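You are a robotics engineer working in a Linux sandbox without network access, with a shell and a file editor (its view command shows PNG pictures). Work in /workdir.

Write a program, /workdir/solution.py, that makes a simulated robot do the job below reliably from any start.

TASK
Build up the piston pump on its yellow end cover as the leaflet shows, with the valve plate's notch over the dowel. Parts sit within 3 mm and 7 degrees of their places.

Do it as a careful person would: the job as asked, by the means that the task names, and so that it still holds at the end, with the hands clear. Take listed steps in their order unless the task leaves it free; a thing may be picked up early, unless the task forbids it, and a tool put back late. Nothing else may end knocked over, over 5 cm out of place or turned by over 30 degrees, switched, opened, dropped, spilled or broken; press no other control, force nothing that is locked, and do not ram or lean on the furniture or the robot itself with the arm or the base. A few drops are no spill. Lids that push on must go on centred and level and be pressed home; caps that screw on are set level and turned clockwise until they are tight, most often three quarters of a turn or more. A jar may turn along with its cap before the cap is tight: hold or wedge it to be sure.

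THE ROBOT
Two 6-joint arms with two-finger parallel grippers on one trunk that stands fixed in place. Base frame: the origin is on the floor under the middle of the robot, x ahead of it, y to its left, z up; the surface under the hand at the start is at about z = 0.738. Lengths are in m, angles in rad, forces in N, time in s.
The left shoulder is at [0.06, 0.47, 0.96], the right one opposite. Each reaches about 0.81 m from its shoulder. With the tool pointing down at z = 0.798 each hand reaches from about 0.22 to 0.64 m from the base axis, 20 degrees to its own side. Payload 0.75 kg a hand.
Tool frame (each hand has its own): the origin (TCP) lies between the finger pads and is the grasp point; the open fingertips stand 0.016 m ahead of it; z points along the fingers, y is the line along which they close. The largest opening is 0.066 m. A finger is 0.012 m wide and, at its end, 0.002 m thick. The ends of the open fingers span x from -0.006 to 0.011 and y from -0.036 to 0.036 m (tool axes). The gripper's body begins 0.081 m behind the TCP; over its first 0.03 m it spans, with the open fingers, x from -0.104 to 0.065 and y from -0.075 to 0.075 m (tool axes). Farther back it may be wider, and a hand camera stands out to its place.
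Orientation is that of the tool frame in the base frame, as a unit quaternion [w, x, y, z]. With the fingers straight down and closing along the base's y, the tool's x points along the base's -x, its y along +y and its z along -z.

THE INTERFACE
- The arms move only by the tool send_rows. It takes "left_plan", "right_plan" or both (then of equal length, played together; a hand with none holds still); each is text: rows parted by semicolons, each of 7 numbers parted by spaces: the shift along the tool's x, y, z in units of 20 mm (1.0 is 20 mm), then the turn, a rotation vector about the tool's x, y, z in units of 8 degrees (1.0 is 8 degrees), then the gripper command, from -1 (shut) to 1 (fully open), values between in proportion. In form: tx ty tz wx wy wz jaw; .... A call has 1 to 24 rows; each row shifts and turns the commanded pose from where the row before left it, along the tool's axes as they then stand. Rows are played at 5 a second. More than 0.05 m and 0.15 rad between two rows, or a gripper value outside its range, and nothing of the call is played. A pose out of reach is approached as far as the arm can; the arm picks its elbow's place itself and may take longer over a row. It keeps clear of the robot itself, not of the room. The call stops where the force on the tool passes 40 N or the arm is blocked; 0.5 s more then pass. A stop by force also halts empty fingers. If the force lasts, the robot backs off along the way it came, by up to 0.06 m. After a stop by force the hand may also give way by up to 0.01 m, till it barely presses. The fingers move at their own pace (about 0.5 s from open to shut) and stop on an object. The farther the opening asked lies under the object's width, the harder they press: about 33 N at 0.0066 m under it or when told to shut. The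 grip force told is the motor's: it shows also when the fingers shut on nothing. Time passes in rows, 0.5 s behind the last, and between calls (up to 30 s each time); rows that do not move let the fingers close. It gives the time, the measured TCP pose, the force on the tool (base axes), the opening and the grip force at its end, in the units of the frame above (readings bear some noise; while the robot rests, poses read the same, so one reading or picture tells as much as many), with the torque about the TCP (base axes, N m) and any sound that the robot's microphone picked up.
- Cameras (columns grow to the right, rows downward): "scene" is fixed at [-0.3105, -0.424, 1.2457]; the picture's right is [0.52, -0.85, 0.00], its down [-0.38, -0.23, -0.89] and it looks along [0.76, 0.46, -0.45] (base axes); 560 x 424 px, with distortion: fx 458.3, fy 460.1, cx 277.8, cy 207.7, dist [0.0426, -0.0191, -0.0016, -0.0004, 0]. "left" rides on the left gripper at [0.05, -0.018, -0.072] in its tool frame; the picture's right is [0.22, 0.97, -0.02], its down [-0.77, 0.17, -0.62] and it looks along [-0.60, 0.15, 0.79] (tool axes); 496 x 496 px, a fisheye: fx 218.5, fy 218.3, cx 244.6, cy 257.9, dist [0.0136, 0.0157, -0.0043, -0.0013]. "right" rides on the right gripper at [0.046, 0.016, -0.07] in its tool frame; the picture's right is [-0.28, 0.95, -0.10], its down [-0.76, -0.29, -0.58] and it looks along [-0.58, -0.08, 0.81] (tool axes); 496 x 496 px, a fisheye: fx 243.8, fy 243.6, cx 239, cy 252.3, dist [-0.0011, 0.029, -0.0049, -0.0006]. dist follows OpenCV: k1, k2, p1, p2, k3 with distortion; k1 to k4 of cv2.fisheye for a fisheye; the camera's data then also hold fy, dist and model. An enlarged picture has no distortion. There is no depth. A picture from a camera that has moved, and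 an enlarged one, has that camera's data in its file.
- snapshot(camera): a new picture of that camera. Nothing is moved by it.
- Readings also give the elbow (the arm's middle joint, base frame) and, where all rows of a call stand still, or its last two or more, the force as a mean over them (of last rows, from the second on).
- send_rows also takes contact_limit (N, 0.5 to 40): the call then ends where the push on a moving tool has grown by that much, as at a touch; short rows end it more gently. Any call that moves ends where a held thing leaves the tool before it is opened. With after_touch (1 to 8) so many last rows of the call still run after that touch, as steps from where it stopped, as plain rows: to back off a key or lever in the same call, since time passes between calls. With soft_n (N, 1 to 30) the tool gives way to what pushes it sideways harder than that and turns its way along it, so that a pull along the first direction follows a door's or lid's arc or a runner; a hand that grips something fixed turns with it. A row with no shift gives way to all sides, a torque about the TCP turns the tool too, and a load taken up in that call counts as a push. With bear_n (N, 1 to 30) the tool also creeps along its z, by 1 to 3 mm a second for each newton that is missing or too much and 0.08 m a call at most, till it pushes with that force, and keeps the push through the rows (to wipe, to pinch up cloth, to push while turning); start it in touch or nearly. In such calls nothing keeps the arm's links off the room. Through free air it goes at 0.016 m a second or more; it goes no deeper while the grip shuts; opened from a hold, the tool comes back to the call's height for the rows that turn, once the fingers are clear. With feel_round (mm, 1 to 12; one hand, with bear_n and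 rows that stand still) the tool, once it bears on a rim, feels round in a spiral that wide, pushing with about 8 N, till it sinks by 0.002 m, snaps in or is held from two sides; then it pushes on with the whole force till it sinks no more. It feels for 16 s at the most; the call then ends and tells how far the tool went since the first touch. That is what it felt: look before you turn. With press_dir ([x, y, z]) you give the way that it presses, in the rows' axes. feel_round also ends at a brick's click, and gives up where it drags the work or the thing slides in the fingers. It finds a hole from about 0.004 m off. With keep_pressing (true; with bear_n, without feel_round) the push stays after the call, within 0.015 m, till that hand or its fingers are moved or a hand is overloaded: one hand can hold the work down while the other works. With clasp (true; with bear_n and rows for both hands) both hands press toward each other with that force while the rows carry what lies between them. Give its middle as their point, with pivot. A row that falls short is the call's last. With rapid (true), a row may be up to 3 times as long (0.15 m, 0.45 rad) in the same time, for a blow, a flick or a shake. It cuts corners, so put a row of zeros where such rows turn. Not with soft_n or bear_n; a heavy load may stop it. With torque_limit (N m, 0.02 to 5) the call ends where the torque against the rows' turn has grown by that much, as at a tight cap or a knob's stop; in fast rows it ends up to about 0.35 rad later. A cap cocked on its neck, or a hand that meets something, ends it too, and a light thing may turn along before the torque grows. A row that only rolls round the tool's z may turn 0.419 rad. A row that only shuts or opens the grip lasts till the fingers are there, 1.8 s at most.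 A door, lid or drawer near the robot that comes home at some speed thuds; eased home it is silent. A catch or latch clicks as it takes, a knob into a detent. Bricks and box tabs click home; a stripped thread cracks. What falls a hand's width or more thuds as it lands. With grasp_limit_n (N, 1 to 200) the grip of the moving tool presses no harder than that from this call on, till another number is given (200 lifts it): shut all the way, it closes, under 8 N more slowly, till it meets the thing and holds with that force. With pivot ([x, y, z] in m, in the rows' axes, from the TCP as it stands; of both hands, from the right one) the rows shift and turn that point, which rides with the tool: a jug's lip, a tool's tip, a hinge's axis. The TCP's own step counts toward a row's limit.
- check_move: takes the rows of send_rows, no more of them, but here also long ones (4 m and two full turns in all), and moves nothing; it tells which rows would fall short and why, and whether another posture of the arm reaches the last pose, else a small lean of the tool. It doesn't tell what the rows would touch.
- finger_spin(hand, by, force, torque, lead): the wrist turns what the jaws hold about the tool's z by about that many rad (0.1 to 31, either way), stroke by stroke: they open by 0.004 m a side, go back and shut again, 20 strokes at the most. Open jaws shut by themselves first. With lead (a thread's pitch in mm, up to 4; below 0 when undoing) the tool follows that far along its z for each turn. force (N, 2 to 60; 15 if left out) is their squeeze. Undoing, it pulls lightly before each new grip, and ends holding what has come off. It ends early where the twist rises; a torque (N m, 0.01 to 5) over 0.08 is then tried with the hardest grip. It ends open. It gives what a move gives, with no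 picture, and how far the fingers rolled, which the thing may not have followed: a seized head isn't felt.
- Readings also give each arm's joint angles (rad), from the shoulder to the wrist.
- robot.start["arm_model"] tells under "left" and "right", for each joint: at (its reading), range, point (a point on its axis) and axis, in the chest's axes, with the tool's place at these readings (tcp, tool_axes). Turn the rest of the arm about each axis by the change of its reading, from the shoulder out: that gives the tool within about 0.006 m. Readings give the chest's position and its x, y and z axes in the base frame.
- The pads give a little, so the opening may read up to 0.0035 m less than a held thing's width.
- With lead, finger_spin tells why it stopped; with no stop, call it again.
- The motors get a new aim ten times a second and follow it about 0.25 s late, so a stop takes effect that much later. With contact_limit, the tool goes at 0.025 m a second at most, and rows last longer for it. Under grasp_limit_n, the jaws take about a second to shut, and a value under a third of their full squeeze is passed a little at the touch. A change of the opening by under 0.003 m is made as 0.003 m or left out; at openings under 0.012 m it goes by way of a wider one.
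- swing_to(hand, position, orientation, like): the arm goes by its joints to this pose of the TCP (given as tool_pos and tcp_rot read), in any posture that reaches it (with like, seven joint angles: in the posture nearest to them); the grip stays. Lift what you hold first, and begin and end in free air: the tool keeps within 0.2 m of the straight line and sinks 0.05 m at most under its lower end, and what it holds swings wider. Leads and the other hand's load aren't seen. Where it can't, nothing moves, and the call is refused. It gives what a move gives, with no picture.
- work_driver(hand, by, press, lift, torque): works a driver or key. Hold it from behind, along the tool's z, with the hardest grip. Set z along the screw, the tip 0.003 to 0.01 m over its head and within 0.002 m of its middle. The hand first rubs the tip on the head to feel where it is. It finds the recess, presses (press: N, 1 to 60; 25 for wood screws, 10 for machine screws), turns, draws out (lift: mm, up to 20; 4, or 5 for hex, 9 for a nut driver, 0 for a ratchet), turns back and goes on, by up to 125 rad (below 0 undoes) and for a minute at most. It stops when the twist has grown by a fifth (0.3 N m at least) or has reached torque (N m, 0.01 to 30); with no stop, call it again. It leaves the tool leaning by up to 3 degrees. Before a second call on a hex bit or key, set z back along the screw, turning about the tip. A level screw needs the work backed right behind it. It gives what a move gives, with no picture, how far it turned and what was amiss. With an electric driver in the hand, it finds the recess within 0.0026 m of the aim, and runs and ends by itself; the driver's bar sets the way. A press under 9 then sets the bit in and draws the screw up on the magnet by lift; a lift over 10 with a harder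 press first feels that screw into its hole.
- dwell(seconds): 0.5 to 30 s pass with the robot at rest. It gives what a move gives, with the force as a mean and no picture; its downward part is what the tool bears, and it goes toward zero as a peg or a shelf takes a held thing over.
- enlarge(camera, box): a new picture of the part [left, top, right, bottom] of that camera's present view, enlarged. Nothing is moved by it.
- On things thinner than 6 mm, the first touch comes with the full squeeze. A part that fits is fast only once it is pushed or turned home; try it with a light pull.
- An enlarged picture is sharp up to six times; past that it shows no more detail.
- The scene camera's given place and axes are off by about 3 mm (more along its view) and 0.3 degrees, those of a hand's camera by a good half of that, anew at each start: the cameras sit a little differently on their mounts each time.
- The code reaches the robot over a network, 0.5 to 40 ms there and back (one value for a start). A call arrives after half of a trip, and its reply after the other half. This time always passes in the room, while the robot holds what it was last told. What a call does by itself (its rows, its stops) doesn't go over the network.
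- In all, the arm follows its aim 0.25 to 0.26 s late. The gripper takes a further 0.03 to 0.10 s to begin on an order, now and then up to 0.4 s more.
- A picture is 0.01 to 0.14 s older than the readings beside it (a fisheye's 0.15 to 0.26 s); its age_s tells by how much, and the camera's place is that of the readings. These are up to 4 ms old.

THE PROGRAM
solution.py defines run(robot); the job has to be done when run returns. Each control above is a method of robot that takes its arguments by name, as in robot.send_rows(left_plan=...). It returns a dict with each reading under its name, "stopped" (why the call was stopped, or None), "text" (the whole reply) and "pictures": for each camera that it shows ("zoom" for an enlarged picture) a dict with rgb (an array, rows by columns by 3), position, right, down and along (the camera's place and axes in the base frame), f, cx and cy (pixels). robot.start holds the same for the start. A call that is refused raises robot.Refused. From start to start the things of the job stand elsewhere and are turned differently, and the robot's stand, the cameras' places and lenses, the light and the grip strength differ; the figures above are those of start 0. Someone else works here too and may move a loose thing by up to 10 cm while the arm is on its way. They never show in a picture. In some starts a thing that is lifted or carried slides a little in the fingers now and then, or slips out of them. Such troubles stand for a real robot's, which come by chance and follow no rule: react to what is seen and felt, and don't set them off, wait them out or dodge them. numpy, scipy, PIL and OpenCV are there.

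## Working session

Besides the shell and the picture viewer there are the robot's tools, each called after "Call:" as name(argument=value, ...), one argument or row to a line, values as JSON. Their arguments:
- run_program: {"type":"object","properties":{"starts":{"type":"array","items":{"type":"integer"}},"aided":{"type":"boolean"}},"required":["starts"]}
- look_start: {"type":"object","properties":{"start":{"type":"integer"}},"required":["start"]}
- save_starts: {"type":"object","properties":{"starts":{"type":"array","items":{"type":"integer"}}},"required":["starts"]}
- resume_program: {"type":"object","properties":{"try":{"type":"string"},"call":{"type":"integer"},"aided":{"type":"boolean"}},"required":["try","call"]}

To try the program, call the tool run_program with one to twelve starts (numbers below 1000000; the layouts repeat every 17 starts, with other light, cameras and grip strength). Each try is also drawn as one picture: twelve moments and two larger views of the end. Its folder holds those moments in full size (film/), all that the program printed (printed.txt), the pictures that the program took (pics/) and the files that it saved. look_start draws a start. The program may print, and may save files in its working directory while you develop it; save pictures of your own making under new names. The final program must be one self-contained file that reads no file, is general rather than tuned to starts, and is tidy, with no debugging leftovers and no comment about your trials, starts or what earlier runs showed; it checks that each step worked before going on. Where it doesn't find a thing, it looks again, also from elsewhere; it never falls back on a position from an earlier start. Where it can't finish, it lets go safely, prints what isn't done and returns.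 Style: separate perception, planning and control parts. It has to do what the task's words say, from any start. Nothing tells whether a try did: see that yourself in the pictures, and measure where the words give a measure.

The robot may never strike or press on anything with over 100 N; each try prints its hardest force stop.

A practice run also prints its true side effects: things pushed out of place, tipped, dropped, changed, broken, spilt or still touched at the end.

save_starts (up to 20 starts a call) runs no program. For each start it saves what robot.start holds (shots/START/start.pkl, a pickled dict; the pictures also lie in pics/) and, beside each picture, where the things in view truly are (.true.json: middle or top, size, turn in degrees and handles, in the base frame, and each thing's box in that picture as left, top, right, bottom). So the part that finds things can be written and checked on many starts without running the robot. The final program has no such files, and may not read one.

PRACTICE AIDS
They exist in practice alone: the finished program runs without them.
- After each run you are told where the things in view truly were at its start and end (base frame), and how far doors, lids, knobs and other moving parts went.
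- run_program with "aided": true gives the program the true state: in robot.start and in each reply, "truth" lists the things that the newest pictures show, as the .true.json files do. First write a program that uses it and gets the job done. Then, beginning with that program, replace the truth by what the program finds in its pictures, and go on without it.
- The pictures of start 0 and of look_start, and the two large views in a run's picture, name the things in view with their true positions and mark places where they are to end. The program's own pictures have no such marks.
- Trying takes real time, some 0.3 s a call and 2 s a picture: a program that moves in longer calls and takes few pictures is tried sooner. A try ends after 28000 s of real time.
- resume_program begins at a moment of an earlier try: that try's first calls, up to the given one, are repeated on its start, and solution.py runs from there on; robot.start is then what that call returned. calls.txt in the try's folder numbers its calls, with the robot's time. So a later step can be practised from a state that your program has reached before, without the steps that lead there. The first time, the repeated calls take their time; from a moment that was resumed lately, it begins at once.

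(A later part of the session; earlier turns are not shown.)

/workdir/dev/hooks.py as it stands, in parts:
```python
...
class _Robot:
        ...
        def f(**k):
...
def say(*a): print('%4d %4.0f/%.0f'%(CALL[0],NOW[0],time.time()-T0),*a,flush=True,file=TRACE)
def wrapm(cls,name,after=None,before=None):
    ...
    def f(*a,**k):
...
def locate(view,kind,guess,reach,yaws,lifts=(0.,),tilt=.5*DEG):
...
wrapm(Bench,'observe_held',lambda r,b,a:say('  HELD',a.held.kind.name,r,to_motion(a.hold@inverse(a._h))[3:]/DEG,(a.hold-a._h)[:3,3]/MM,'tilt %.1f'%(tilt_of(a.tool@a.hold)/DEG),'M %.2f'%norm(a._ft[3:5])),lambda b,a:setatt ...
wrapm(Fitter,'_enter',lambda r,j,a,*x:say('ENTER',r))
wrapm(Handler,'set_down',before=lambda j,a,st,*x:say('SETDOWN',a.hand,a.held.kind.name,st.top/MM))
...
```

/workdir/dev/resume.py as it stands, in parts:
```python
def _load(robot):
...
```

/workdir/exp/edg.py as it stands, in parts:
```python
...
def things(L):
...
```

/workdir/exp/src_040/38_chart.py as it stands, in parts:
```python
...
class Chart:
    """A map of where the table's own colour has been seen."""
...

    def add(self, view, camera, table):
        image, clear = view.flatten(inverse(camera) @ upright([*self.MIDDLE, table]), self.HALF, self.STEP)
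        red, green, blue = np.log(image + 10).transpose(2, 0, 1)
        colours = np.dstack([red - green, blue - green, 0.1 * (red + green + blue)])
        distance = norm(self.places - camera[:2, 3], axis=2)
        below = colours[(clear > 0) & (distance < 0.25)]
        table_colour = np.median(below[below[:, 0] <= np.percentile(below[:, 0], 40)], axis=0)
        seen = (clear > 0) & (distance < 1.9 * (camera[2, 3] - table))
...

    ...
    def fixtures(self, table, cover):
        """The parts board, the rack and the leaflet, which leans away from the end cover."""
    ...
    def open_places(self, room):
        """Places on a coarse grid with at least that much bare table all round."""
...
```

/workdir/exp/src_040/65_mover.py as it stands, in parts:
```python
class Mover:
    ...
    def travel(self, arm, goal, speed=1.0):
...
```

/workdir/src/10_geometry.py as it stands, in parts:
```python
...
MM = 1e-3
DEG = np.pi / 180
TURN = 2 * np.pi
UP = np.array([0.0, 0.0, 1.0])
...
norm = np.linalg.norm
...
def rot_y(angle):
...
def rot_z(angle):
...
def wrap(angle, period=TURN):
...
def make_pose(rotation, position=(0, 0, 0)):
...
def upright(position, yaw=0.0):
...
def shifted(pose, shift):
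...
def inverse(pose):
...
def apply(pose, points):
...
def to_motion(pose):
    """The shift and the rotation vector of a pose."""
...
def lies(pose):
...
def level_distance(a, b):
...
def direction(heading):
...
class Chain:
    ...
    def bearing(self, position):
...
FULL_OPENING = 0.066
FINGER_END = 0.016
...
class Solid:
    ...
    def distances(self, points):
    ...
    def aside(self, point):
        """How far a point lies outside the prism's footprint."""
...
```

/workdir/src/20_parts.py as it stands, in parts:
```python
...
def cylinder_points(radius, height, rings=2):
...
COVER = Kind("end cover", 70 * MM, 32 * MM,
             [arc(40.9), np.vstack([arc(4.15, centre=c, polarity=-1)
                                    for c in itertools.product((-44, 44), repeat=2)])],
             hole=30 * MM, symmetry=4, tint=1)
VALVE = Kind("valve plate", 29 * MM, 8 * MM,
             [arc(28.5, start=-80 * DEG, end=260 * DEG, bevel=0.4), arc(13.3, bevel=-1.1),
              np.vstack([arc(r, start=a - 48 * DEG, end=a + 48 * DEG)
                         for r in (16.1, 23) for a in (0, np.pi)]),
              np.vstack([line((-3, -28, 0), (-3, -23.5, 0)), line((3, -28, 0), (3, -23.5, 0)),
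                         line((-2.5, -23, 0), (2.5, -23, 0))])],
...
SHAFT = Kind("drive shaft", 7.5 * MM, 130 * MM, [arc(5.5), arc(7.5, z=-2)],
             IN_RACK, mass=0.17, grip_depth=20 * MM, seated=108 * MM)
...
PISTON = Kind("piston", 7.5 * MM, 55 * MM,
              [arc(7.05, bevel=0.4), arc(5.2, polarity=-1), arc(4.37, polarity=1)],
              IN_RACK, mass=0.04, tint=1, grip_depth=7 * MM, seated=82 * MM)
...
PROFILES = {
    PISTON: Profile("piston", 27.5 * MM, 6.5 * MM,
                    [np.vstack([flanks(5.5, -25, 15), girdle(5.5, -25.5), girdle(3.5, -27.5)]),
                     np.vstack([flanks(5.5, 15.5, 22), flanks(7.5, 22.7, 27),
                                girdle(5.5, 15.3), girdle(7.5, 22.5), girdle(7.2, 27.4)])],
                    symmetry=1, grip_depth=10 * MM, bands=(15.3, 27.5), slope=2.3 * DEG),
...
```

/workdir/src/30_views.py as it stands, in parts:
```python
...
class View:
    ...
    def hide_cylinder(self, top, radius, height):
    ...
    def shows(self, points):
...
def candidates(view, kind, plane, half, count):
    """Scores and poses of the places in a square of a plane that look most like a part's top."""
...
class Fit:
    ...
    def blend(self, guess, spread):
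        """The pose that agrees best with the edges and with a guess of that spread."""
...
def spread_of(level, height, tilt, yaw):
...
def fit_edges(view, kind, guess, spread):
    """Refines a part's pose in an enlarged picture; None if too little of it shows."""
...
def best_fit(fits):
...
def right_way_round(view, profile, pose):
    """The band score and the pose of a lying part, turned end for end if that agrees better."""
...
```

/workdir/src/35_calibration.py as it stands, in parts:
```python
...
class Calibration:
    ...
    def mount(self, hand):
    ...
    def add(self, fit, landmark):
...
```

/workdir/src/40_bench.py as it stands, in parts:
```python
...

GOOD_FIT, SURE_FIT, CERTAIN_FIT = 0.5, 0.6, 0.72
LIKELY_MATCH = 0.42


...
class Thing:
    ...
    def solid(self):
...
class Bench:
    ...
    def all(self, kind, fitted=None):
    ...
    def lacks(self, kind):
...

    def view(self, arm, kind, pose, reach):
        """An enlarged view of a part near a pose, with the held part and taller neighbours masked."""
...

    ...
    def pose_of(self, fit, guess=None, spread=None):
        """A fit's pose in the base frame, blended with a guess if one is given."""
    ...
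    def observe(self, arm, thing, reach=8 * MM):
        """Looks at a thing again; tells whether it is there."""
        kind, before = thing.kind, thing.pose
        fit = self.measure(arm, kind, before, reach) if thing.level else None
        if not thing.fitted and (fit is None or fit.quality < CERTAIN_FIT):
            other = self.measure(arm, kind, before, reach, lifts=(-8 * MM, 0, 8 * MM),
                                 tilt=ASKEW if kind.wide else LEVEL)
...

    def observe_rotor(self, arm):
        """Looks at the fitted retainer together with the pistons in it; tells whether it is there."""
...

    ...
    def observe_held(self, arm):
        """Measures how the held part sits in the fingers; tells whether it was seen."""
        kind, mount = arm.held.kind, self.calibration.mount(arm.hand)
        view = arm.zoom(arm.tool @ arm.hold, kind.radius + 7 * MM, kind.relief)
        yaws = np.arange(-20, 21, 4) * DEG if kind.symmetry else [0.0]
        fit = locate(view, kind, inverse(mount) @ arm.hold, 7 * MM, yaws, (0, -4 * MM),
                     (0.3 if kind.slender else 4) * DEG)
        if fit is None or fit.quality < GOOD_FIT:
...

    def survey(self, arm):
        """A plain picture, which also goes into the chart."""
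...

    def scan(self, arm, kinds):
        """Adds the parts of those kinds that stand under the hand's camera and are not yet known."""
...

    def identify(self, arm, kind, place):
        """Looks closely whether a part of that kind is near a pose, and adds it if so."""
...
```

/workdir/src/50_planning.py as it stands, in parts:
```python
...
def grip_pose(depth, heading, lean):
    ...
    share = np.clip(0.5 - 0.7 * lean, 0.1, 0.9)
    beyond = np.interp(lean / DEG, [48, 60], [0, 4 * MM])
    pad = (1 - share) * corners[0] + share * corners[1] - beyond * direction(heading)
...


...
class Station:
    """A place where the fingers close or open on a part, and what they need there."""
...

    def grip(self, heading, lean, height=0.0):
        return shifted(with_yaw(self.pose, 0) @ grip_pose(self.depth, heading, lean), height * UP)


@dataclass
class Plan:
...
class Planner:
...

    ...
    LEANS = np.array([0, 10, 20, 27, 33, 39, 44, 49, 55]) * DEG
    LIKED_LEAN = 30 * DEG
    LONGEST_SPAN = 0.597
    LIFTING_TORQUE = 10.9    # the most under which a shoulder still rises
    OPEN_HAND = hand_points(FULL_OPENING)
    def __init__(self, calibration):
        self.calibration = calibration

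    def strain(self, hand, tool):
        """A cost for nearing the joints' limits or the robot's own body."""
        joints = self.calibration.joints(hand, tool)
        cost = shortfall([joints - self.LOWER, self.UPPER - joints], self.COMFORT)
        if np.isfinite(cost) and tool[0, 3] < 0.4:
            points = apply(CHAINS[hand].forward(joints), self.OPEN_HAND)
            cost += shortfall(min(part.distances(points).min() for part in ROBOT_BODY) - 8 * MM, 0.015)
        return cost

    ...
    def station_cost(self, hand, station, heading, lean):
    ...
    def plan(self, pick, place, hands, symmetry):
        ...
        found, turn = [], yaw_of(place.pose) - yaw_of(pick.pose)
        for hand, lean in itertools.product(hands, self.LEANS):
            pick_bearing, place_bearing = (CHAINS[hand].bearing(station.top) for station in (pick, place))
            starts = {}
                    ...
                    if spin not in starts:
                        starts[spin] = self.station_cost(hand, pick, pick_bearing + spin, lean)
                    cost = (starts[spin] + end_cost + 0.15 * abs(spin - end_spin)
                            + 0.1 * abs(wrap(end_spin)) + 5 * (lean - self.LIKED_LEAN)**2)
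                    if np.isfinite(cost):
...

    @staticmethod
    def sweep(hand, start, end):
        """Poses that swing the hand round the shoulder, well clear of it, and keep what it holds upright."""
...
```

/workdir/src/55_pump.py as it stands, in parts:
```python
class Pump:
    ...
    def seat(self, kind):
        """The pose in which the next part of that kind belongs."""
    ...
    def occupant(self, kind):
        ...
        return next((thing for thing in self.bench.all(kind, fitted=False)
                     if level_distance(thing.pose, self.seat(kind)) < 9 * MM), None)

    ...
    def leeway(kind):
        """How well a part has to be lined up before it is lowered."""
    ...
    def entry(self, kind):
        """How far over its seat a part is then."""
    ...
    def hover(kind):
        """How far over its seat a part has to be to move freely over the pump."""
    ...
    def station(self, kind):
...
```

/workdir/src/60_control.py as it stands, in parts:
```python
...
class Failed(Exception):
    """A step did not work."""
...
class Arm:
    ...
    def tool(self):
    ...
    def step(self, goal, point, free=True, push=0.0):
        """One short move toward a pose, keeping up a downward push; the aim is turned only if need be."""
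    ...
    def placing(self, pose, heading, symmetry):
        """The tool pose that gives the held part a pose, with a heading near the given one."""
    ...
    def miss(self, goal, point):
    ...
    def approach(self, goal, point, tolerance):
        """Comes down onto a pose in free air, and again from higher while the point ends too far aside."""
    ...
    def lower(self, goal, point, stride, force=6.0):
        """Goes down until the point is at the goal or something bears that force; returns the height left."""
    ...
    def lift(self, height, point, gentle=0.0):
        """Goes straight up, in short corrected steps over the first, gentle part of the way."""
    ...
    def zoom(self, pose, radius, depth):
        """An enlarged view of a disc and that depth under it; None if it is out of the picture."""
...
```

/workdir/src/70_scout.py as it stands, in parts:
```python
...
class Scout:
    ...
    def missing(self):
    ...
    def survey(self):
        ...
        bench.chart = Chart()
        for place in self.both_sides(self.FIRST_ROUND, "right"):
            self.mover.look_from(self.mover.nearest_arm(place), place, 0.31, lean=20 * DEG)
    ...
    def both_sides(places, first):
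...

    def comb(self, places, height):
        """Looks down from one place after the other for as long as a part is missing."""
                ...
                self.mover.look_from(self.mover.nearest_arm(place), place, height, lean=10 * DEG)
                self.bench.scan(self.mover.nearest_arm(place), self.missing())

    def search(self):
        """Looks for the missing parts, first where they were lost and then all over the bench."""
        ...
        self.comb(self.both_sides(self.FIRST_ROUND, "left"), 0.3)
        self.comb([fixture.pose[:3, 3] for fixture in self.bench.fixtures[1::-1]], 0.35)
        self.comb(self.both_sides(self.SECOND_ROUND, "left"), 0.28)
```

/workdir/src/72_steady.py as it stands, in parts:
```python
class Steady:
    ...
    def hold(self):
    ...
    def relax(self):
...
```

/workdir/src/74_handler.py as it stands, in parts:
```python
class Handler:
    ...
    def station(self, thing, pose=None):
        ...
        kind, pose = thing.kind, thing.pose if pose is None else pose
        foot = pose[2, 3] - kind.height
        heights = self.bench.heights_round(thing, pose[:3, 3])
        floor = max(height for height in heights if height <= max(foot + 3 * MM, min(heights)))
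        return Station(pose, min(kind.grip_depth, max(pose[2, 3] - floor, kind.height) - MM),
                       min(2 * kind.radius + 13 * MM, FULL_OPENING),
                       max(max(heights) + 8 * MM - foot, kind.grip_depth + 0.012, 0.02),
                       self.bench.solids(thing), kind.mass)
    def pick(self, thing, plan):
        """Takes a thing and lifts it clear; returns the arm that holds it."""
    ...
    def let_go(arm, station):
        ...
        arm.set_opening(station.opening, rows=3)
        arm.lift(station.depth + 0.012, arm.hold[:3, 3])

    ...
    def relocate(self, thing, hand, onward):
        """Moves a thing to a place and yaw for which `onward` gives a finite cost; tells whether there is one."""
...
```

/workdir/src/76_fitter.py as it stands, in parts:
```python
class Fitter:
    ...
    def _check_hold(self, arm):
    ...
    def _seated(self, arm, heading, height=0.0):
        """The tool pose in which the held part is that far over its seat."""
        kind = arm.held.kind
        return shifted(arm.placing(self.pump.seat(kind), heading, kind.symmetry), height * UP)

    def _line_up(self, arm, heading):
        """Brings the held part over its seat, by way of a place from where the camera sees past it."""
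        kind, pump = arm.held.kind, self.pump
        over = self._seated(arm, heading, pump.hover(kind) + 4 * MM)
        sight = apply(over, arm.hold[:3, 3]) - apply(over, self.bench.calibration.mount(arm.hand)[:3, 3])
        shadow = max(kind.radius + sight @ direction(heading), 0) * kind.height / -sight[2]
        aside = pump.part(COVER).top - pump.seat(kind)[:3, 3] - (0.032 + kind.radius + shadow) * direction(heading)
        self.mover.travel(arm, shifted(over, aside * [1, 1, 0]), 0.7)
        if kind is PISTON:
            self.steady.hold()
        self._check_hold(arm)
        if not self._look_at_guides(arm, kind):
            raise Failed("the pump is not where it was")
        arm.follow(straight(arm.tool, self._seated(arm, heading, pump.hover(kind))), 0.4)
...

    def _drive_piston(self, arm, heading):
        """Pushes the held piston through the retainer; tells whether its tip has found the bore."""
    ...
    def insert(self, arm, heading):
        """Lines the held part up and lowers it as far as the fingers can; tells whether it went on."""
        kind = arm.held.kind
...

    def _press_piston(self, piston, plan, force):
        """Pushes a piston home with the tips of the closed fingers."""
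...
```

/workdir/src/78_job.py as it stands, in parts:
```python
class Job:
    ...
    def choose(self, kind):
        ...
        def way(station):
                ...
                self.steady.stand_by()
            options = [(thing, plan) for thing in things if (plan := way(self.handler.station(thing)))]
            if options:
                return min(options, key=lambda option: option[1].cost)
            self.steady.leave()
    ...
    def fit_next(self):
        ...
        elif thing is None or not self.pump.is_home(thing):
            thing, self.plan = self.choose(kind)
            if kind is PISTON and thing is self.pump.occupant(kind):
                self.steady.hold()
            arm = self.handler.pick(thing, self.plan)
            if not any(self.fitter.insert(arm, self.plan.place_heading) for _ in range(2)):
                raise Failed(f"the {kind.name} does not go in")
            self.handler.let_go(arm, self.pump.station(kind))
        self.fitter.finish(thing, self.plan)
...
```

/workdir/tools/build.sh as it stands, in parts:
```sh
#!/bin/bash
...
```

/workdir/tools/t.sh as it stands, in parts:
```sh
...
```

View /workdir/v/a.png

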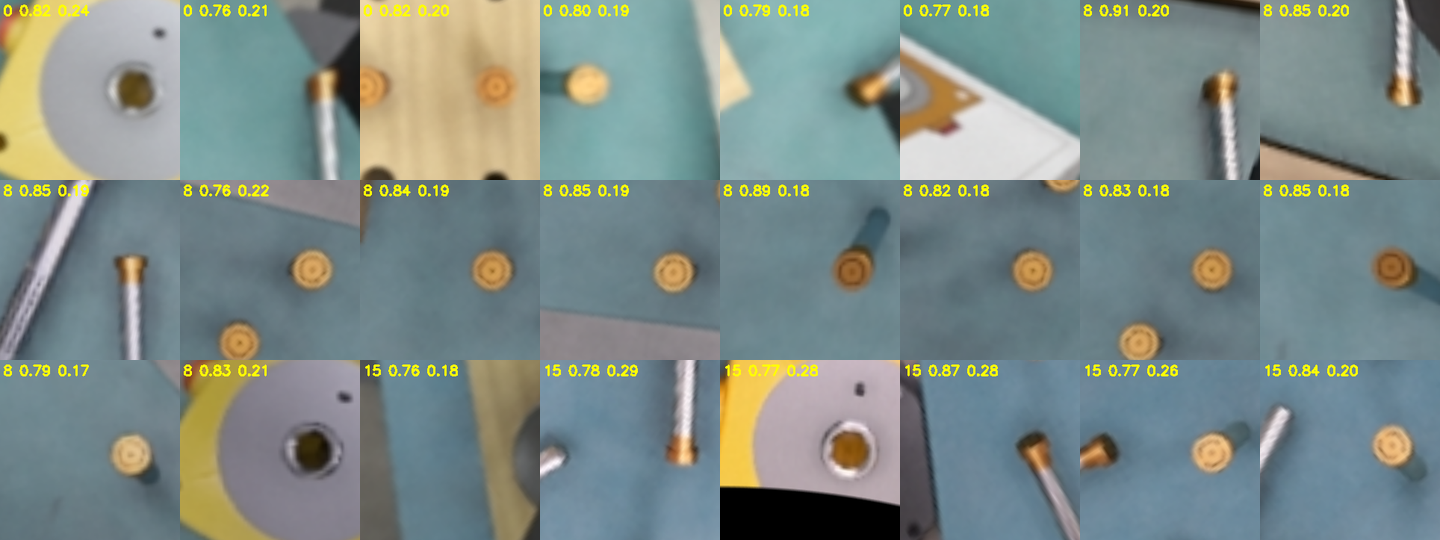

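```bash
cd /workdir; python3 - <<'E'
from tools.sub import sub
B='40_bench.py'
sub(B,'''GOOD_FIT, SURE_FIT, CERTAIN_FIT = 0.5, 0.6, 0.72
LIKELY_MATCH = 0.42
''','''PROFILE_FIT, GOOD_FIT, SURE_FIT, CERTAIN_FIT = 0.33, 0.5, 0.6, 0.72
FAINT_MATCH, LIKELY_MATCH = 0.3, 0.42
''')
sub(B,'''    def view(self, arm, kind, pose, reach):''','''    def bedded(self, profile, pose):
        """The pose in which a slender part lies there, on what is under its middle or under its ends."""
        solids = [self.solids()[0], *self.fixtures[:2], self.all(COVER)[0].solid]
        tip, middle, top = (max(s.pose[2, 3] for s in solids if s.aside(apply(pose, (x * profile.radius, 0, 0))) < 0)
                            for x in (-0.9, 0, 0.9))
        tip, top = (middle, middle) if middle >= max(tip, top) else (tip, top)
        slope = profile.slope + np.arcsin((top - tip) / (2 * profile.radius))
        return make_pose(rot_z(np.arctan2(pose[1, 0], pose[0, 0])) @ rot_y(-slope),
                         [*pose[:2, 3], (tip + top) / 2 + profile.height])

    def view(self, arm, kind, pose, reach):''')
sub(B,'''        kind, before = thing.kind, thing.pose
        fit = self.measure''','''        kind, before = thing.kind, thing.pose
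        if kind.slender and lies(before):
            return self.observe_lying(arm, thing)
        fit = self.measure''')
sub(B,'''    def observe_rotor(self, arm):''','''    def observe_lying(self, arm, thing):
        """Looks at a slender part that has fallen over; tells whether it is there."""
        profile, reach = PROFILES[thing.kind], 0.012
        place = self.bedded(profile, thing.pose @ inverse(profile.to_part))
        if (view := self.view(arm, profile, place, reach)) is None:
            return False
        camera = self.calibration.camera(view.stance)
        guess = inverse(camera) @ place
        fit = locate(view, profile, guess, reach, np.arange(-24, 25, 2) * DEG, (0.0,), 2 * DEG)
        if fit is None or fit.quality < PROFILE_FIT:
            return False
        score, pose = right_way_round(view, profile, fit.blend(guess, spread_of(0.05, 0.1 * MM, 0.1 * DEG, 0.5)))
        thing.pose = camera @ pose @ profile.to_part
        return score > 0.75

    def observe_rotor(self, arm):''')
sub(B,'''        kind, mount = arm.held.kind, self.calibration.mount(arm.hand)
        view = arm.zoom(arm.tool @ arm.hold, kind.radius + 7 * MM, kind.relief)
''','''        kind, mount = arm.held.kind, self.calibration.mount(arm.hand)
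        top_shows = (inverse(arm.hold) @ mount)[2, 3] > 0.03
        if not top_shows or (view := arm.zoom(arm.tool @ arm.hold, kind.radius + 7 * MM, kind.relief)) is None:
            return False
''')
sub(B,'''    def survey(self, arm):''','''    def observe_swing(self, arm, watcher):
        """Measures from the side, with the other hand's camera, how a slender part has swung in the fingers."""
        profile, spread = PROFILES[arm.held.kind], np.array([1.2 * MM] * 3 + [0.1 * DEG, 3 * DEG, 0.7 * DEG])
        held = np.arctan2(-arm.hold[2, 2], arm.hold[0, 2])

        def swung(angle):
            return arm.tool @ make_pose(rot_y(held + angle), arm.hold[:3, 3]) @ upright((-profile.radius, 0, 0))

        if (view := watcher.zoom(swung(0) @ upright(0.012 * UP), profile.radius + 6 * MM, 0.024)) is None:
            return False
        to_camera = inverse(self.calibration.camera(view.stance))
        fit = best_fit(fit_edges(view, profile, search(view, profile, to_camera @ swung(angle), 3 * MM, [0.0]), spread)
                       for angle in np.arange(-24, 25, 2) * DEG)
        if fit is None or fit.quality < PROFILE_FIT:
            return False
        x, _, z = (inverse(arm.tool) @ self.pose_of(fit))[:3, 0]
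        arm.hold = make_pose(rot_y(np.arctan2(-z, x) - held) @ arm.hold[:3, :3], arm.hold[:3, 3])
        return True

    def survey(self, arm):''')
s=open('src/'+B).read();a=s.index('    def scan(');b=s.index('    def identify(')
open('src/'+B,'w').write(s[:a]+'''    def scan(self, arm, kinds, least_match):
        """Adds the parts of those kinds that are under the hand's camera and are not yet known."""
        view = self.survey(arm)
        to_camera = inverse(self.calibration.camera(view.stance))
        for kind in kinds:
            for thing in self.things if kind not in self.last_seen else []:
                view.hide_cylinder(to_camera @ thing.pose, thing.kind.radius + MM, thing.kind.height)
            self._scan_standing(arm, view, kind, least_match)
            if kind.slender and self.lacks(kind) and (kind in self.last_seen or least_match < LIKELY_MATCH):
                self._scan_lying(arm, view, kind)

    def _candidates(self, view, kind, feet):
        camera, table = self.calibration.camera(view.stance), self.calibration.table
        planes = [inverse(camera) @ upright([*camera[:2, 3], table + foot + kind.height]) for foot in feet]
        return [each for plane in planes for each in candidates(view, kind, plane, 0.7 * (camera[2, 3] - table), 24)]

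    def _is_new(self, camera, point):
        """Whether the line of sight to a point passes clear of the tops of all known things."""
        ray = point - camera[:3, 3]
        return min(norm(np.cross(thing.top - point, ray)) for thing in self.things) > 0.012 * norm(ray)

    def _scan_standing(self, arm, view, kind, least_match):
        camera, tried, misses = self.calibration.camera(view.stance), [], 0
        for score, pose in sorted(self._candidates(view, kind, (3 * MM, 22 * MM)), key=lambda each: -each[0]):
            if score < least_match or misses == 7 or not self.lacks(kind):
                break
            place = camera @ pose
            sight = np.linspace(place[:3, 3] + 0.015 * UP, camera[:3, 3], 30)
            if (all(norm(np.cross(pose[:3, 3], ray)) > kind.radius for ray in tried)
                    and self._is_new(camera, place[:3, 3])
                    and view.shows(apply(pose, cylinder_points(kind.radius, 0, 1))).mean() > 0.8
                    and all(solid.distances(sight).min() > 0 for solid in self.solids())):
                tried.append(pose[:3, 3] / norm(pose[:3, 3]))
                misses += not self.identify(arm, kind, place)

    def _scan_lying(self, arm, view, kind):
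        camera, profile, found = self.calibration.camera(view.stance), PROFILES[kind], []
        for match, pose in self._candidates(view, profile, (0.0, COVER.height)):
            score, pose = right_way_round(view, profile, pose)
            found.append((match * score, Thing(kind, camera @ pose @ profile.to_part)))
        for score, thing in sorted(found, key=lambda each: -each[0])[:8]:
            if score > 0.19 and self.lacks(kind) and self._is_new(camera, thing.top) and self.observe_lying(arm, thing):
                self.things.append(thing)

'''+s[b:])

P='50_planning.py'
sub(P,"beyond = np.interp(lean / DEG, [48, 60], [0, 4 * MM])","beyond = np.interp(lean / DEG, [-45, 0, 48, 60], [-1.5 * MM, 0, 0, 4 * MM])")
sub(P,'''    def grip(self, heading, lean, height=0.0):
''','''    def grip(self, heading, lean, height=0.0):
        """The tool pose that far over the grip. A part that lies is taken from above, whatever the heading."""
        if lies(self.pose):
            heading = np.arctan2(-self.pose[1, 2], -self.pose[0, 2])
''')
sub(P,'''    LIKED_LEAN = 30 * DEG
''','''    LIKED_LEAN = 30 * DEG
    RAISING_LEANS = np.array([-46, -52, -58, -64, -70]) * DEG    # of a hand that has stood a lying part up
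''')
sub(P,'''        for hand, lean in itertools.product(hands, self.LEANS):
''','''        leans, liked = (self.RAISING_LEANS, -58 * DEG) if lies(pick.pose) else (self.LEANS, self.LIKED_LEAN)
        for hand, lean in itertools.product(hands, leans):
''')
sub(P,'''                        starts[spin] = self.station_cost(hand, pick, pick_bearing + spin, lean)
''','''                        starts[spin] = (self.station_cost(hand, pick, pick_bearing + spin, lean)
                                        + self.distrust(hand, pick_bearing + spin))
''')
sub(P,"5 * (lean - self.LIKED_LEAN)**2)","5 * (lean - liked)**2)")
sub(P,'''        self.calibration = calibration

    def strain(''','''        self.calibration = calibration
        self.failed_plans = []

    def distrust(self, hand, pick_heading):
        """A cost for grips like those that have failed more than once."""
        alike = sum(plan.hand == hand and abs(wrap(plan.pick_heading - pick_heading)) < 25 * DEG
                    for plan in self.failed_plans)
        return max(alike - 1, 0)

    def strain(''')

S='70_scout.py'
sub(S,"def comb(self, places, height):","def comb(self, places, height, least_match=LIKELY_MATCH):")
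sub(S,"self.missing())\n\n    def search","self.missing(), least_match)\n\n    def search")
sub(S,'''self.bench.fixtures[1::-1]], 0.35)
        self.comb(self.both_sides(self.SECOND_ROUND, "left"), 0.28)
''','''self.bench.fixtures[1::-1]], 0.35, FAINT_MATCH)
        self.comb(self.both_sides(self.SECOND_ROUND, "left"), 0.28, FAINT_MATCH)
        self.comb(self.both_sides(np.add(self.FIRST_ROUND, 0.05), "right"), 0.36, FAINT_MATCH)
''')

H='74_handler.py'
sub(H,'''        foot = pose[2, 3] - kind.height
''','''        foot = pose[2, 3] - (kind.radius if lies(pose) else kind.height)
''')
sub(H,'''        return Station(pose, min(kind.grip_depth, max(pose[2, 3] - floor, kind.height) - MM),
                       min(2 * kind.radius + 13 * MM, FULL_OPENING),
''','''        depth = (PROFILES[kind].grip_depth if kind.slender and lies(thing.pose)
                 else min(kind.grip_depth, max(pose[2, 3] - floor, kind.height) - MM))
        return Station(pose, depth, min(2 * kind.radius + 13 * MM, FULL_OPENING),
''')
sub(H,"arm.lift(station.depth + 0.012, arm.hold[:3, 3])","arm.lift(max(pose[2, 3] - arm.tool[2, 3] + FINGER_END, station.depth) + 0.01, arm.hold[:3, 3])")

F='76_fitter.py'
s=open('src/'+F).read();a=s.index('    @staticmethod\n    def _aims');b=s.index('    def _drive_piston')
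open('src/'+F,'w').write(s[:a]+'''    def _show_piston(self, arm, heading):
        """Holds the piston before the steadying hand's camera, as its own sees it only end on."""
        watcher = self.steady.arm
        place = watcher.camera[:3, 3] + 0.13 * direction(self.steady.heading) - 0.05 * UP
        self.mover.travel(arm, arm.placing(upright(place), heading, 0), 0.7)
        self._check_hold(arm)
        self.bench.observe_swing(arm, watcher)

    @staticmethod
    def _rounds(kind):
        """For each round, where a part is tried in turn, in mm outward from the shoulder and across.

        An arm that bears down slides outward. A slender part, which may hang askew, is tried all round.
        """
        middle = np.array([-0.5, 0, 0])
        ring = [middle + 2.2 * direction(sixth * TURN / 6) for sixth in (3, 1, 5, 2, 4, 0)]
        if kind is PISTON:
            return [[aim] for aim in (middle, middle, *ring, middle)]
        return 2 * [[middle, *ring] if kind is SHAFT else [(-0.7, 0, 0), (-1.2, 0.8, 0), (-1.2, -0.8, 0), (-2, 0, 0)]]

    def _enter(self, arm, heading, aim):
        """Lowers the held part onto what guides it; tells whether it went on."""
        kind = arm.held.kind
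        mouth, bite = self._seated(arm, heading, self.pump.entry(kind)), (7.5 if kind is PISTON else 5.5) * MM
        goal = shifted(mouth, rot_z(arm.chain.bearing(mouth[:3, 3])) @ aim * MM)
        arm.approach(shifted(goal, 2 * MM * UP), arm.foot, self.pump.leeway(kind))
        if (arm.lower(shifted(goal, -bite * UP), arm.foot, 4 * MM, 5.0) < 3.6 * MM
                and (kind is not VALVE or norm(arm.miss(mouth, arm.foot)[:2]) < 2.2 * MM)):
            return True
        arm.lift(0.011, arm.foot, 0.011)
        self._check_hold(arm)
        return False

'''+s[b:])
s=open('src/'+F).read();a=s.index('        kind = arm.held.kind\n        self._line_up(arm, heading)');b=s.index('    def _press_piston')
open('src/'+F,'w').write(s[:a]+'''        kind = arm.held.kind
        for aims in self._rounds(kind):
            self._line_up(arm, heading)
            if any(self._enter(arm, heading, aim) for aim in aims):
                if kind is not PISTON:
                    arm.lower(self._seated(arm, heading), arm.foot, 0.013)
                if kind is not PISTON or self._drive_piston(arm, heading):
                    return
            below = -arm.miss(self._seated(arm, heading, self.pump.hover(kind)), arm.foot)[2]
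            arm.lift(below, arm.foot, max(below - 8 * MM, 0))
            if kind is PISTON:
                self.steady.relax()
                self._show_piston(arm, heading)
        raise Failed(f"the {kind.name} does not go in")

'''+s[b:])
sub(F,"as far as the fingers can; tells whether it went on.","as far as the fingers can.")
J='78_job.py'
sub(J,'''            if not any(self.fitter.insert(arm, self.plan.place_heading) for _ in range(2)):
                raise Failed(f"the {kind.name} does not go in")
''','''            self.fitter.insert(arm, self.plan.place_heading)
''')
sub(J,'''            options = [(thing, plan) for thing in things if (plan := way(self.handler.station(thing)))]
''','''            options = [(thing, plan) for thing in things
                       if not lies(thing.pose) and (plan := way(self.handler.station(thing)))]
''')
sub(J,'''                step()
                return
''','''                step()
                self.planner.failed_plans = []
                return
''')
sub(J,'''            thing, self.plan = self.choose(kind)
''','''            thing, self.plan = self.choose(kind)
            self.planner.failed_plans.append(self.plan)
''')
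sub('55_pump.py',"if level_distance(thing.pose, self.seat(kind)) < 9 * MM), None)","if level_distance(thing.pose, self.seat(kind)) < 9 * MM and not lies(thing.pose)), None)")
sub(P,"failed_plans","tried_plans",0);sub(J,"failed_plans","tried_plans",0)
sub(P,"        self.tried_plans = []\n","        self.tried_plans = []    # for the part that is being fitted\n")
sub(P,"that have failed more than once","that have been tried in vain more than once")
sub('/workdir/dev/hooks.py',"wrapm(Fitter,'_enter'","""def _sw(r,b,a,w):
    LOG.append(dict(t='swing',call=CALL[0],tool=a.tool,hold=a._h,cam=w.camera));say('SWING',r,to_motion(a.hold@inverse(a._h))[3:]/DEG)
wrapm(Bench,'observe_swing',_sw,lambda b,a,w:setattr(a,'_h',a.hold))
wrapm(Bench,'observe_lying',lambda r,b,a,t:say('LYING',t.kind.name,r,t.top/MM,t.pose[:3,2]))
wrapm(Fitter,'_enter'""")
E
cat > dev/x_show.py <<'E'
def _pre(f,arm,heading):
    if arm.held.kind is PISTON:
        f._show_piston(arm,heading);arm.hold=arm._h
wrapm(Fitter,'insert',before=_pre)
E
cat > dev/x_raise.py <<'E'
def _run(robot):
    job=_load(robot);b=job.bench;job.planner.tried_plans=[]
    for k in (PISTON,SHAFT): b.last_seen[k]=np.array([.37,-.17,.8])
    for _ in range(3):
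        try:
            job.empty_hands();job.scout.search()
            print('lacks',[k.name for k in job.scout.missing()],'lying',[(t.kind.name,t.top.round(3)) for t in b.things if lies(t.pose)])
            for t in [t for t in b.things if lies(t.pose)]:
                print('raise',job.handler.relocate(t,'right',lambda s:0.),t.top)
            break
        except Failed as e: print('failed',e)
    job.withdraw()
E
ls runs/047_start{8,5,3,0}/ck_*; python3 tools/lint.py
```

```text
runs/047_start0/ck_242.pkl
runs/047_start3/ck_268.pkl
runs/047_start5/ck_241.pkl
runs/047_start8/ck_264.pkl
undefined top self
unused ['run']
unknown attrs {'Refused'}
long []
```

```bash
cd /workdir; CK=runs/047_start8/ck_264.pkl tools/build.sh hooks resume x_raise
```

```text
2725 solution.py
```

Call:
resume_program(
  try="047_start8",
  call=264,
)

```text
start 8: the program ran to its end; ended at 558 s after 191 calls; force stops 0; side effects: us pump shaft on the floor; us piston5 on the floor; picture: runs/048_start8/film.png
truly, at the start (base frame, m): valve plate middle [0.318, 0.069, 0.758], turned 165.0 degrees; cylinder barrel middle [0.295, 0.353, 0.758], turned -167.0 degrees; barrel spring middle [0.337, 0.129, 0.751], turned -56.0 degrees; ball guide middle [0.583, 0.195, 0.744], turned -78.0 degrees; retainer plate middle [0.281, 0.148, 0.756], turned 120.0 degrees; drive shaft middle [0.709, -0.261, 0.805], turned 48.0 degrees; thrust plate middle [0.246, 0.229, 0.759], turned 142.0 degrees; pump piston middle [0.555, -0.328, 0.763], turned -10.0 degrees; pump piston middle [0.541, -0.245, 0.763], turned -139.0 degrees; pump piston middle [0.596, -0.403, 0.763], turned 15.0 degrees; pump piston middle [0.719, -0.377, 0.763], turned -145.0 degrees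; pump piston middle [0.643, 0.007, 0.763], turned 97.0 degrees; pump piston middle [0.658, -0.194, 0.767], turned -132.0 degrees; pump piston middle [0.612, -0.367, 0.763], turned 118.0 degrees; parts board middle [0.326, 0.169, 0.746], turned -66.0 degrees; pump end cover middle [0.558, -0.027, 0.755], turned -58.0 degrees
truly, at the end (base frame, m): valve plate middle [0.318, 0.069, 0.758], turned 165.0 degrees; cylinder barrel middle [0.295, 0.353, 0.758], turned -167.0 degrees; barrel spring middle [0.337, 0.129, 0.751], turned -56.0 degrees; ball guide middle [0.583, 0.195, 0.744], turned -78.0 degrees; retainer plate middle [0.281, 0.148, 0.756], turned 120.0 degrees; drive shaft middle [0.414, -0.26, 0.061], turned -76.0 degrees; thrust plate middle [0.246, 0.229, 0.759], turned 142.0 degrees; pump piston middle [0.555, -0.328, 0.763], turned -10.0 degrees; pump piston middle [0.416, -0.142, 0.763], turned 177.0 degrees; pump piston middle [0.596, -0.403, 0.763], turned 15.0 degrees; pump piston middle [0.717, -0.377, 0.763], turned -145.0 degrees; pump piston middle [0.425, -0.295, 0.002], turned -131.0 degrees; pump piston middle [0.658, -0.195, 0.767], turned -132.0 degrees; pump piston middle [0.612, -0.367, 0.763], turned 118.0 degrees; parts board middle [0.326, 0.169, 0.746], turned -66.0 degrees; piston block middle [0.651, -0.227, 0.751], turned -53.0 degrees
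lacks [] lying [('piston', array([ 0.37, -0.05,  0.74])), ('drive shaft', array([ 0.32, -0.04,  0.74])), ('piston', array([0.44, 0.23, 0.74]))]
raise True [ 0.41 -0.14  0.79]
raise True [ 0.41 -0.26  0.87]
raise True [ 0.27 -0.12  0.79]
```

```bash
cd /workdir; tools/t.sh "LYING|PICK|SETDOWN|TROUBLE|LOWER|open 0|END"
```

```text
269 LYING piston True [365.6 -52.8 743.4] [-1. 0.0 0.0]
298 LYING piston False [612.7 -49.1 774.2] [0.4 -0.8 0.]
300 LYING drive shaft True [322.0 -38.4 743.2] [-0.9 -0.4 -0.]
311 LYING piston True [437.2 234.0 743.3] [-0.9 -0.1 0.0]
311 LYING piston False [522.9 18.3 742.2] [0.8 0.5 -0.]
332 LYING piston False [725.9 154.5 742.2] [-0.3 0.9 0.]
333 LYING piston False [708.7 153.3 774.2] [-0.3 0.9 0.]
350 PICK piston [365.6 -52.8 743.4] right lean -70 head 149 -> 138 cost 1.2 real 325 cpu 26
354 LYING piston True [365.2 -52.2 743.3] [-1. -0.0 0.0]
357 LYING piston True [365.5 -52.0 743.2] [-1. 0.0 0.0]
363 LOWER 0.0 f 1.9 -> 3.1
365 open 0.0 -> 13.6
367 SETDOWN right piston [410. -140. 790.7]
379 LOWER -0.0 f 1.3 -> 4.1
381 PICK drive shaft [322.0 -38.4 743.2] right lean -70 head -16 -> -44 cost 1.3 real 365 cpu 27
386 LYING drive shaft True [317.3 -25.1 743.1] [-0.9 -0.3 -0.]
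389 LYING drive shaft True [317.9 -25.4 743.0] [-0.9 -0.3 -0.]
405 LOWER 0.6 f 2.1 -> 2.2
407 open 0.0 -> 13.9
410 SETDOWN right drive shaft [410. -260. 865.7]
419 LOWER 0.6 f 0.8 -> 1.7
421 PICK piston [437.2 234.0 743.3] left lean -70 head 103 -> 65 cost 1.4 real 417 cpu 28
427 LYING piston True [437.3 237.2 743.3] [-0.9 -0.1 0.0]
431 LYING piston True [437.5 233.4 743.4] [-0.9 -0.1 0.0]
437 LOWER -0.7 f 1.9 -> 2.9
439 open 0.0 -> 13.6
441 SETDOWN left piston [270. -120. 790.7]
451 LOWER -1.8 f 2.9 -> 3.0
455 END real 460 cpu 29
```

```bash
cd /workdir; cat > tools/chart.py <<'E'
from fits import *
ims=[]
for r in sys.argv[1:]:
    d=load(r);c=Chart();E=[e for e in d['log'] if e['t']=='view' and e['pic']['cam']!='zoom']
    E=[e for e in E if e['pic']['call']>30][:8]
    for e in E: c.add(view(d,e),e['cam'],e['table'])
    im=cv2.cvtColor(((1-c.cover)*110).astype(np.uint8),cv2.COLOR_GRAY2RGB)
    cover=Thing(COVER,d['things'][0][1]);F=c.fixtures(d['table'],cover.solid)
    px=lambda p:tuple(int(v) for v in np.round((p[:2]-c.places[0,0])/c.STEP))
    for s in F+[cover.solid]: cv2.polylines(im,[np.array([px(apply(s.pose,(x*s.half[0],y*s.half[1],0))) for x,y in((1,1),(1,-1),(-1,-1),(-1,1))])],True,(255,160,0))
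    for p in c.open_places(.04): cv2.circle(im,px(p),1,(0,150,0))
    for n,p,f in d['things']: cv2.circle(im,px(p[:3,3]),2,(255,0,0))
    im=np.ascontiguousarray(im.transpose(1,0,2)[::-1,::-1]);cv2.putText(im,r,(4,20),0,.6,(255,255,0),2);ims.append(im)
mont(ims,'/workdir/v/a.png',5,330)
E
cd tools; python3 chart.py 047_start{8,0,7,15,16} 046_start{120,121,122,123,124,125,128,129,130,131,132,133}
```

```text
(no output)
```

View /workdir/v/a.png

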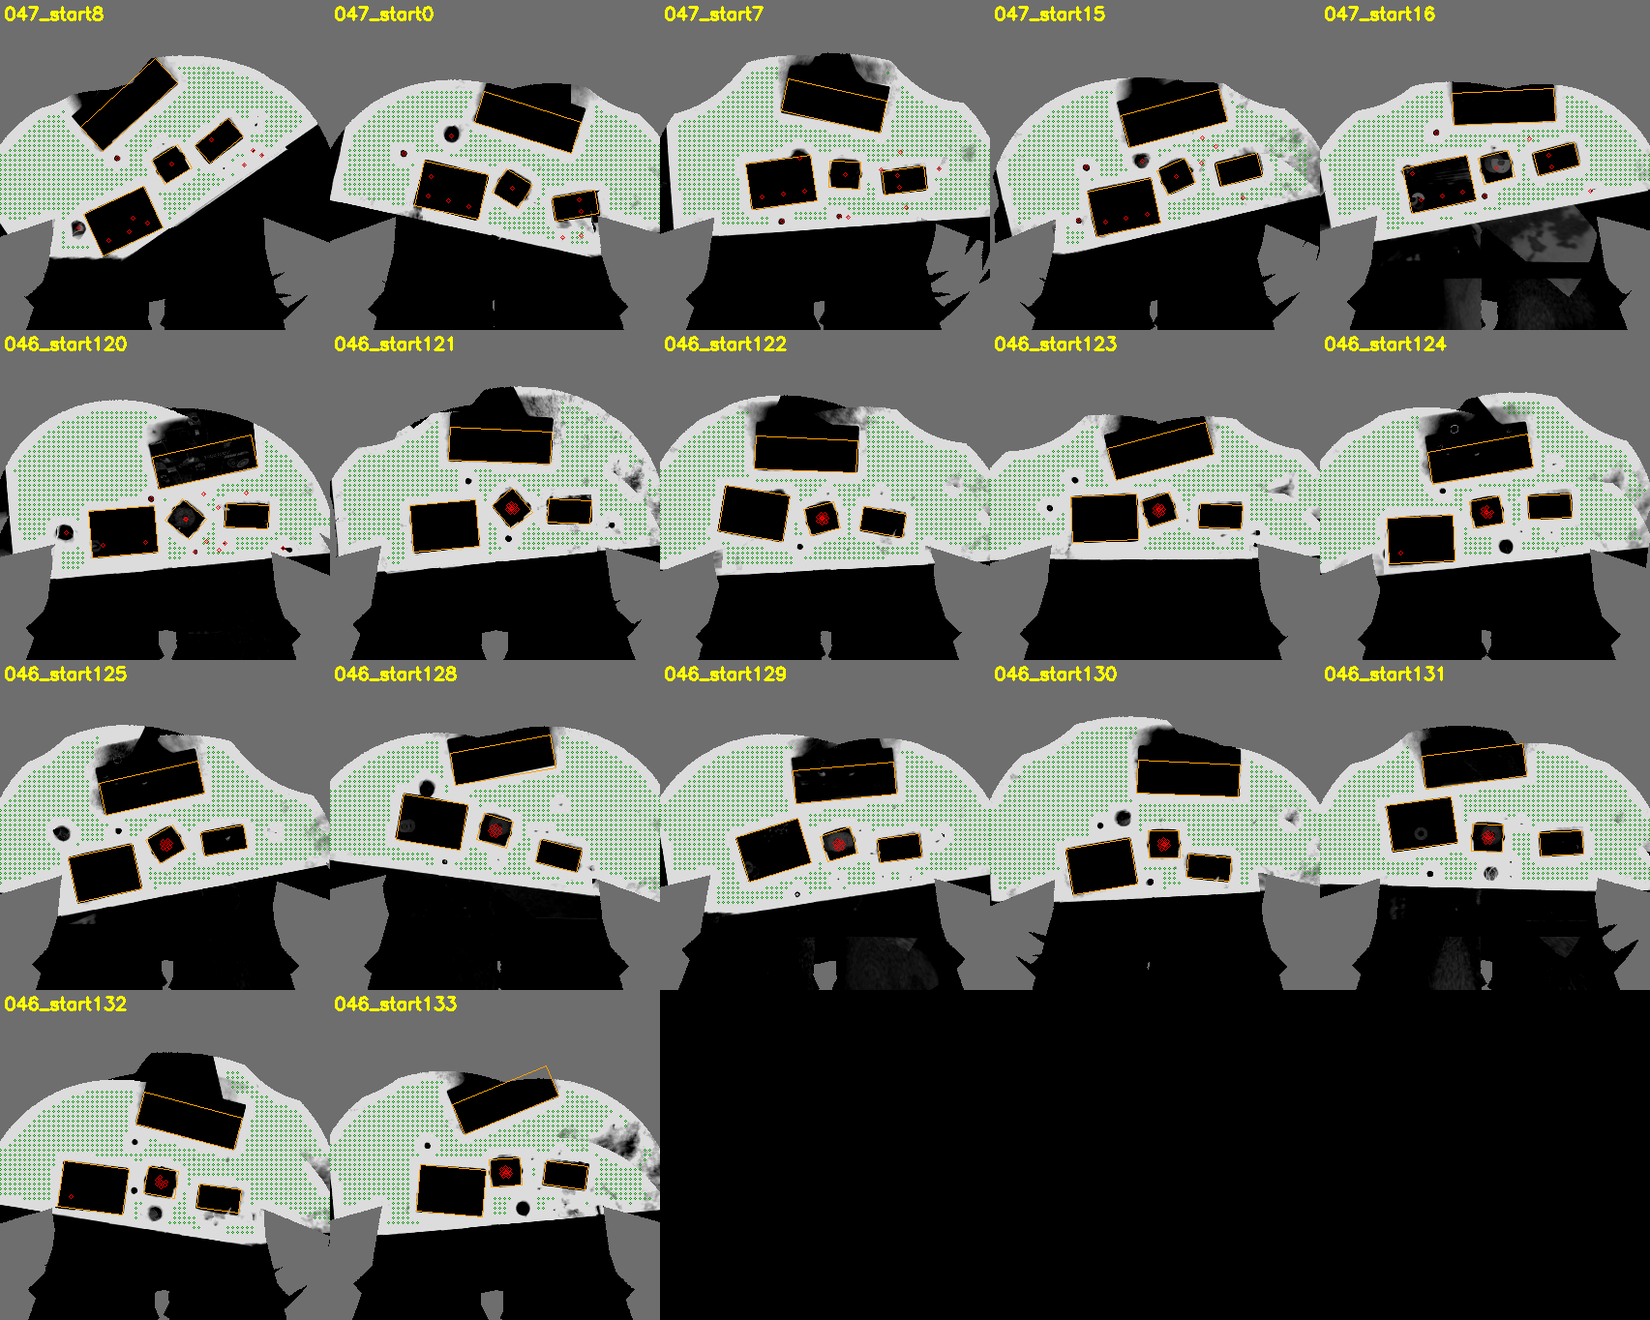

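View /workdir/runs/048_start8/film.png

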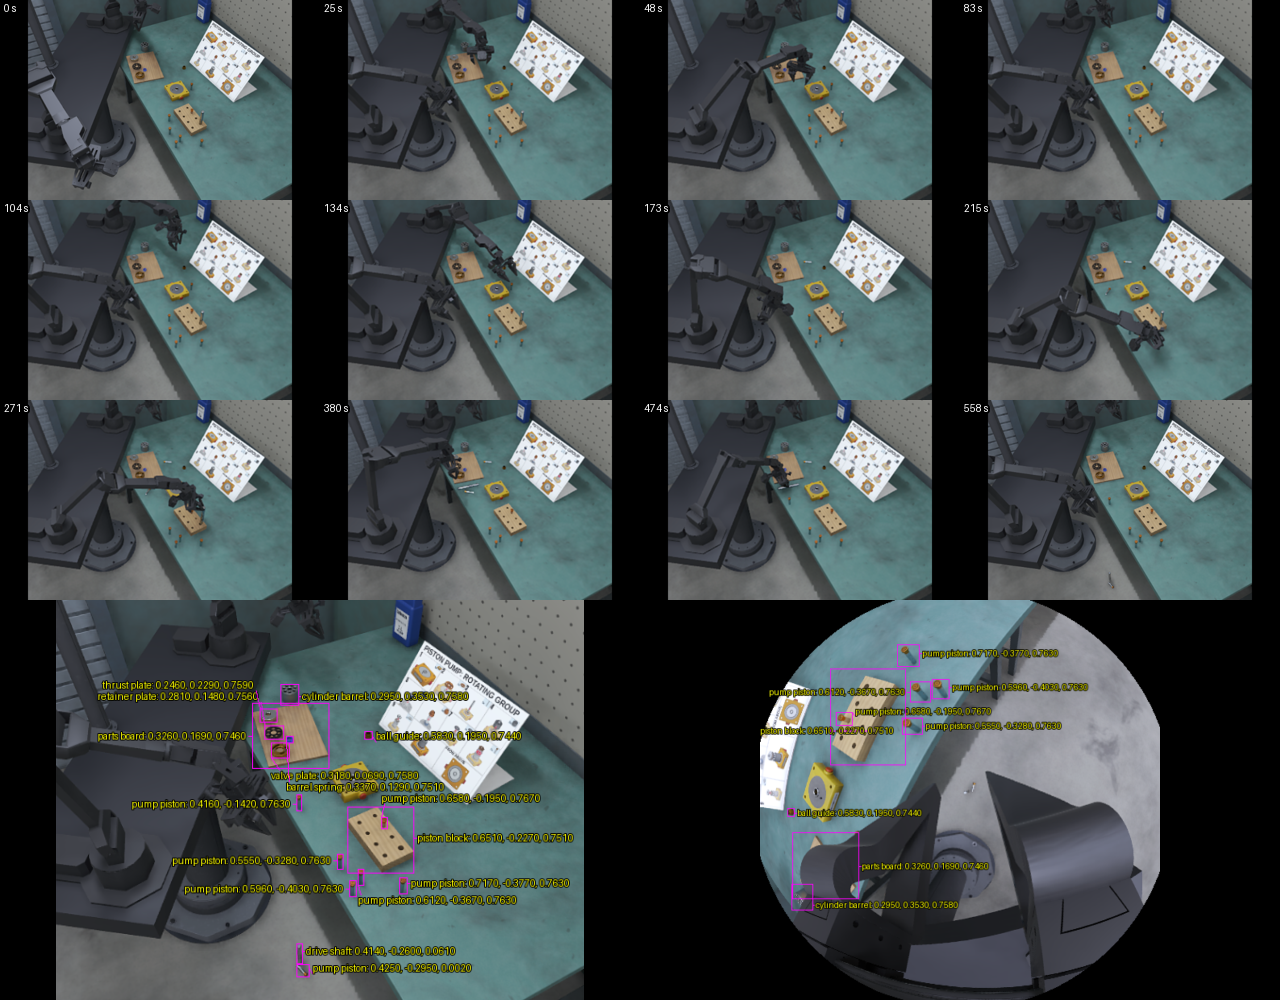

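```bash
cd /workdir; cat > /tmp/c1.py <<'E'
import sys;sys.path.insert(0,'/workdir/tools')
from fits import *
c=Chart();at=lambda p:float(c.cover[tuple(np.round((np.array(p)-c.places[0,0])/c.STEP).astype(int)[::-1])])
for r in('047_start8','048_start8'):
    d=load(r)
    for e in d['log']:
        if e['t']=='view' and e['pic']['cam']!='zoom' and e['pic']['call']>30:
            b=at((.41,-.26));n=(c.cover<0).sum();c.add(view(d,e),e['cam'],e['table'])
            if at((.41,-.26))<0<=b: print('floor taken for table by view from',e['cam'][:3,3])
print(at((.41,-.26)),at((.27,-.12)),(c.cover<0).sum())
E
python3 /tmp/c1.py; python3 - <<'E'
from tools.sub import sub
sub('38_chart.py','''    def add(self, view, camera, table):
''','''    def add(self, view, camera, table):
        """Takes in a view, in which the table has the greenest colour of the places known to be bare."""
''')
sub('38_chart.py','''        below = colours[(clear > 0) & (distance < 0.25)]
''','''        bare = self.cover < 0
        below = colours[(clear > 0) & (distance < 0.28) & (bare if bare.any() else True)]
        if len(below) < 300:
            return
''')
sub('70_scout.py','''        for place in self.both_sides(self.FIRST_ROUND, "right"):''','''        for place in self.both_sides(self.FIRST_ROUND[::-1], "right"):''')
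E
python3 /tmp/c1.py; cd tools; sed -i "s/\[:8\]$/[:8];E=E[3::-1]+E[:3:-1] if r<'049' else E/" chart.py; python3 chart.py 047_start{8,0,7,15,16} 046_start{120,124,125,132,133}
```

```text
floor taken for table by view from [ 0.27 -0.26  1.02]
-1.0 -0.9290233850479126 49892
1.0 1.0 35286
```

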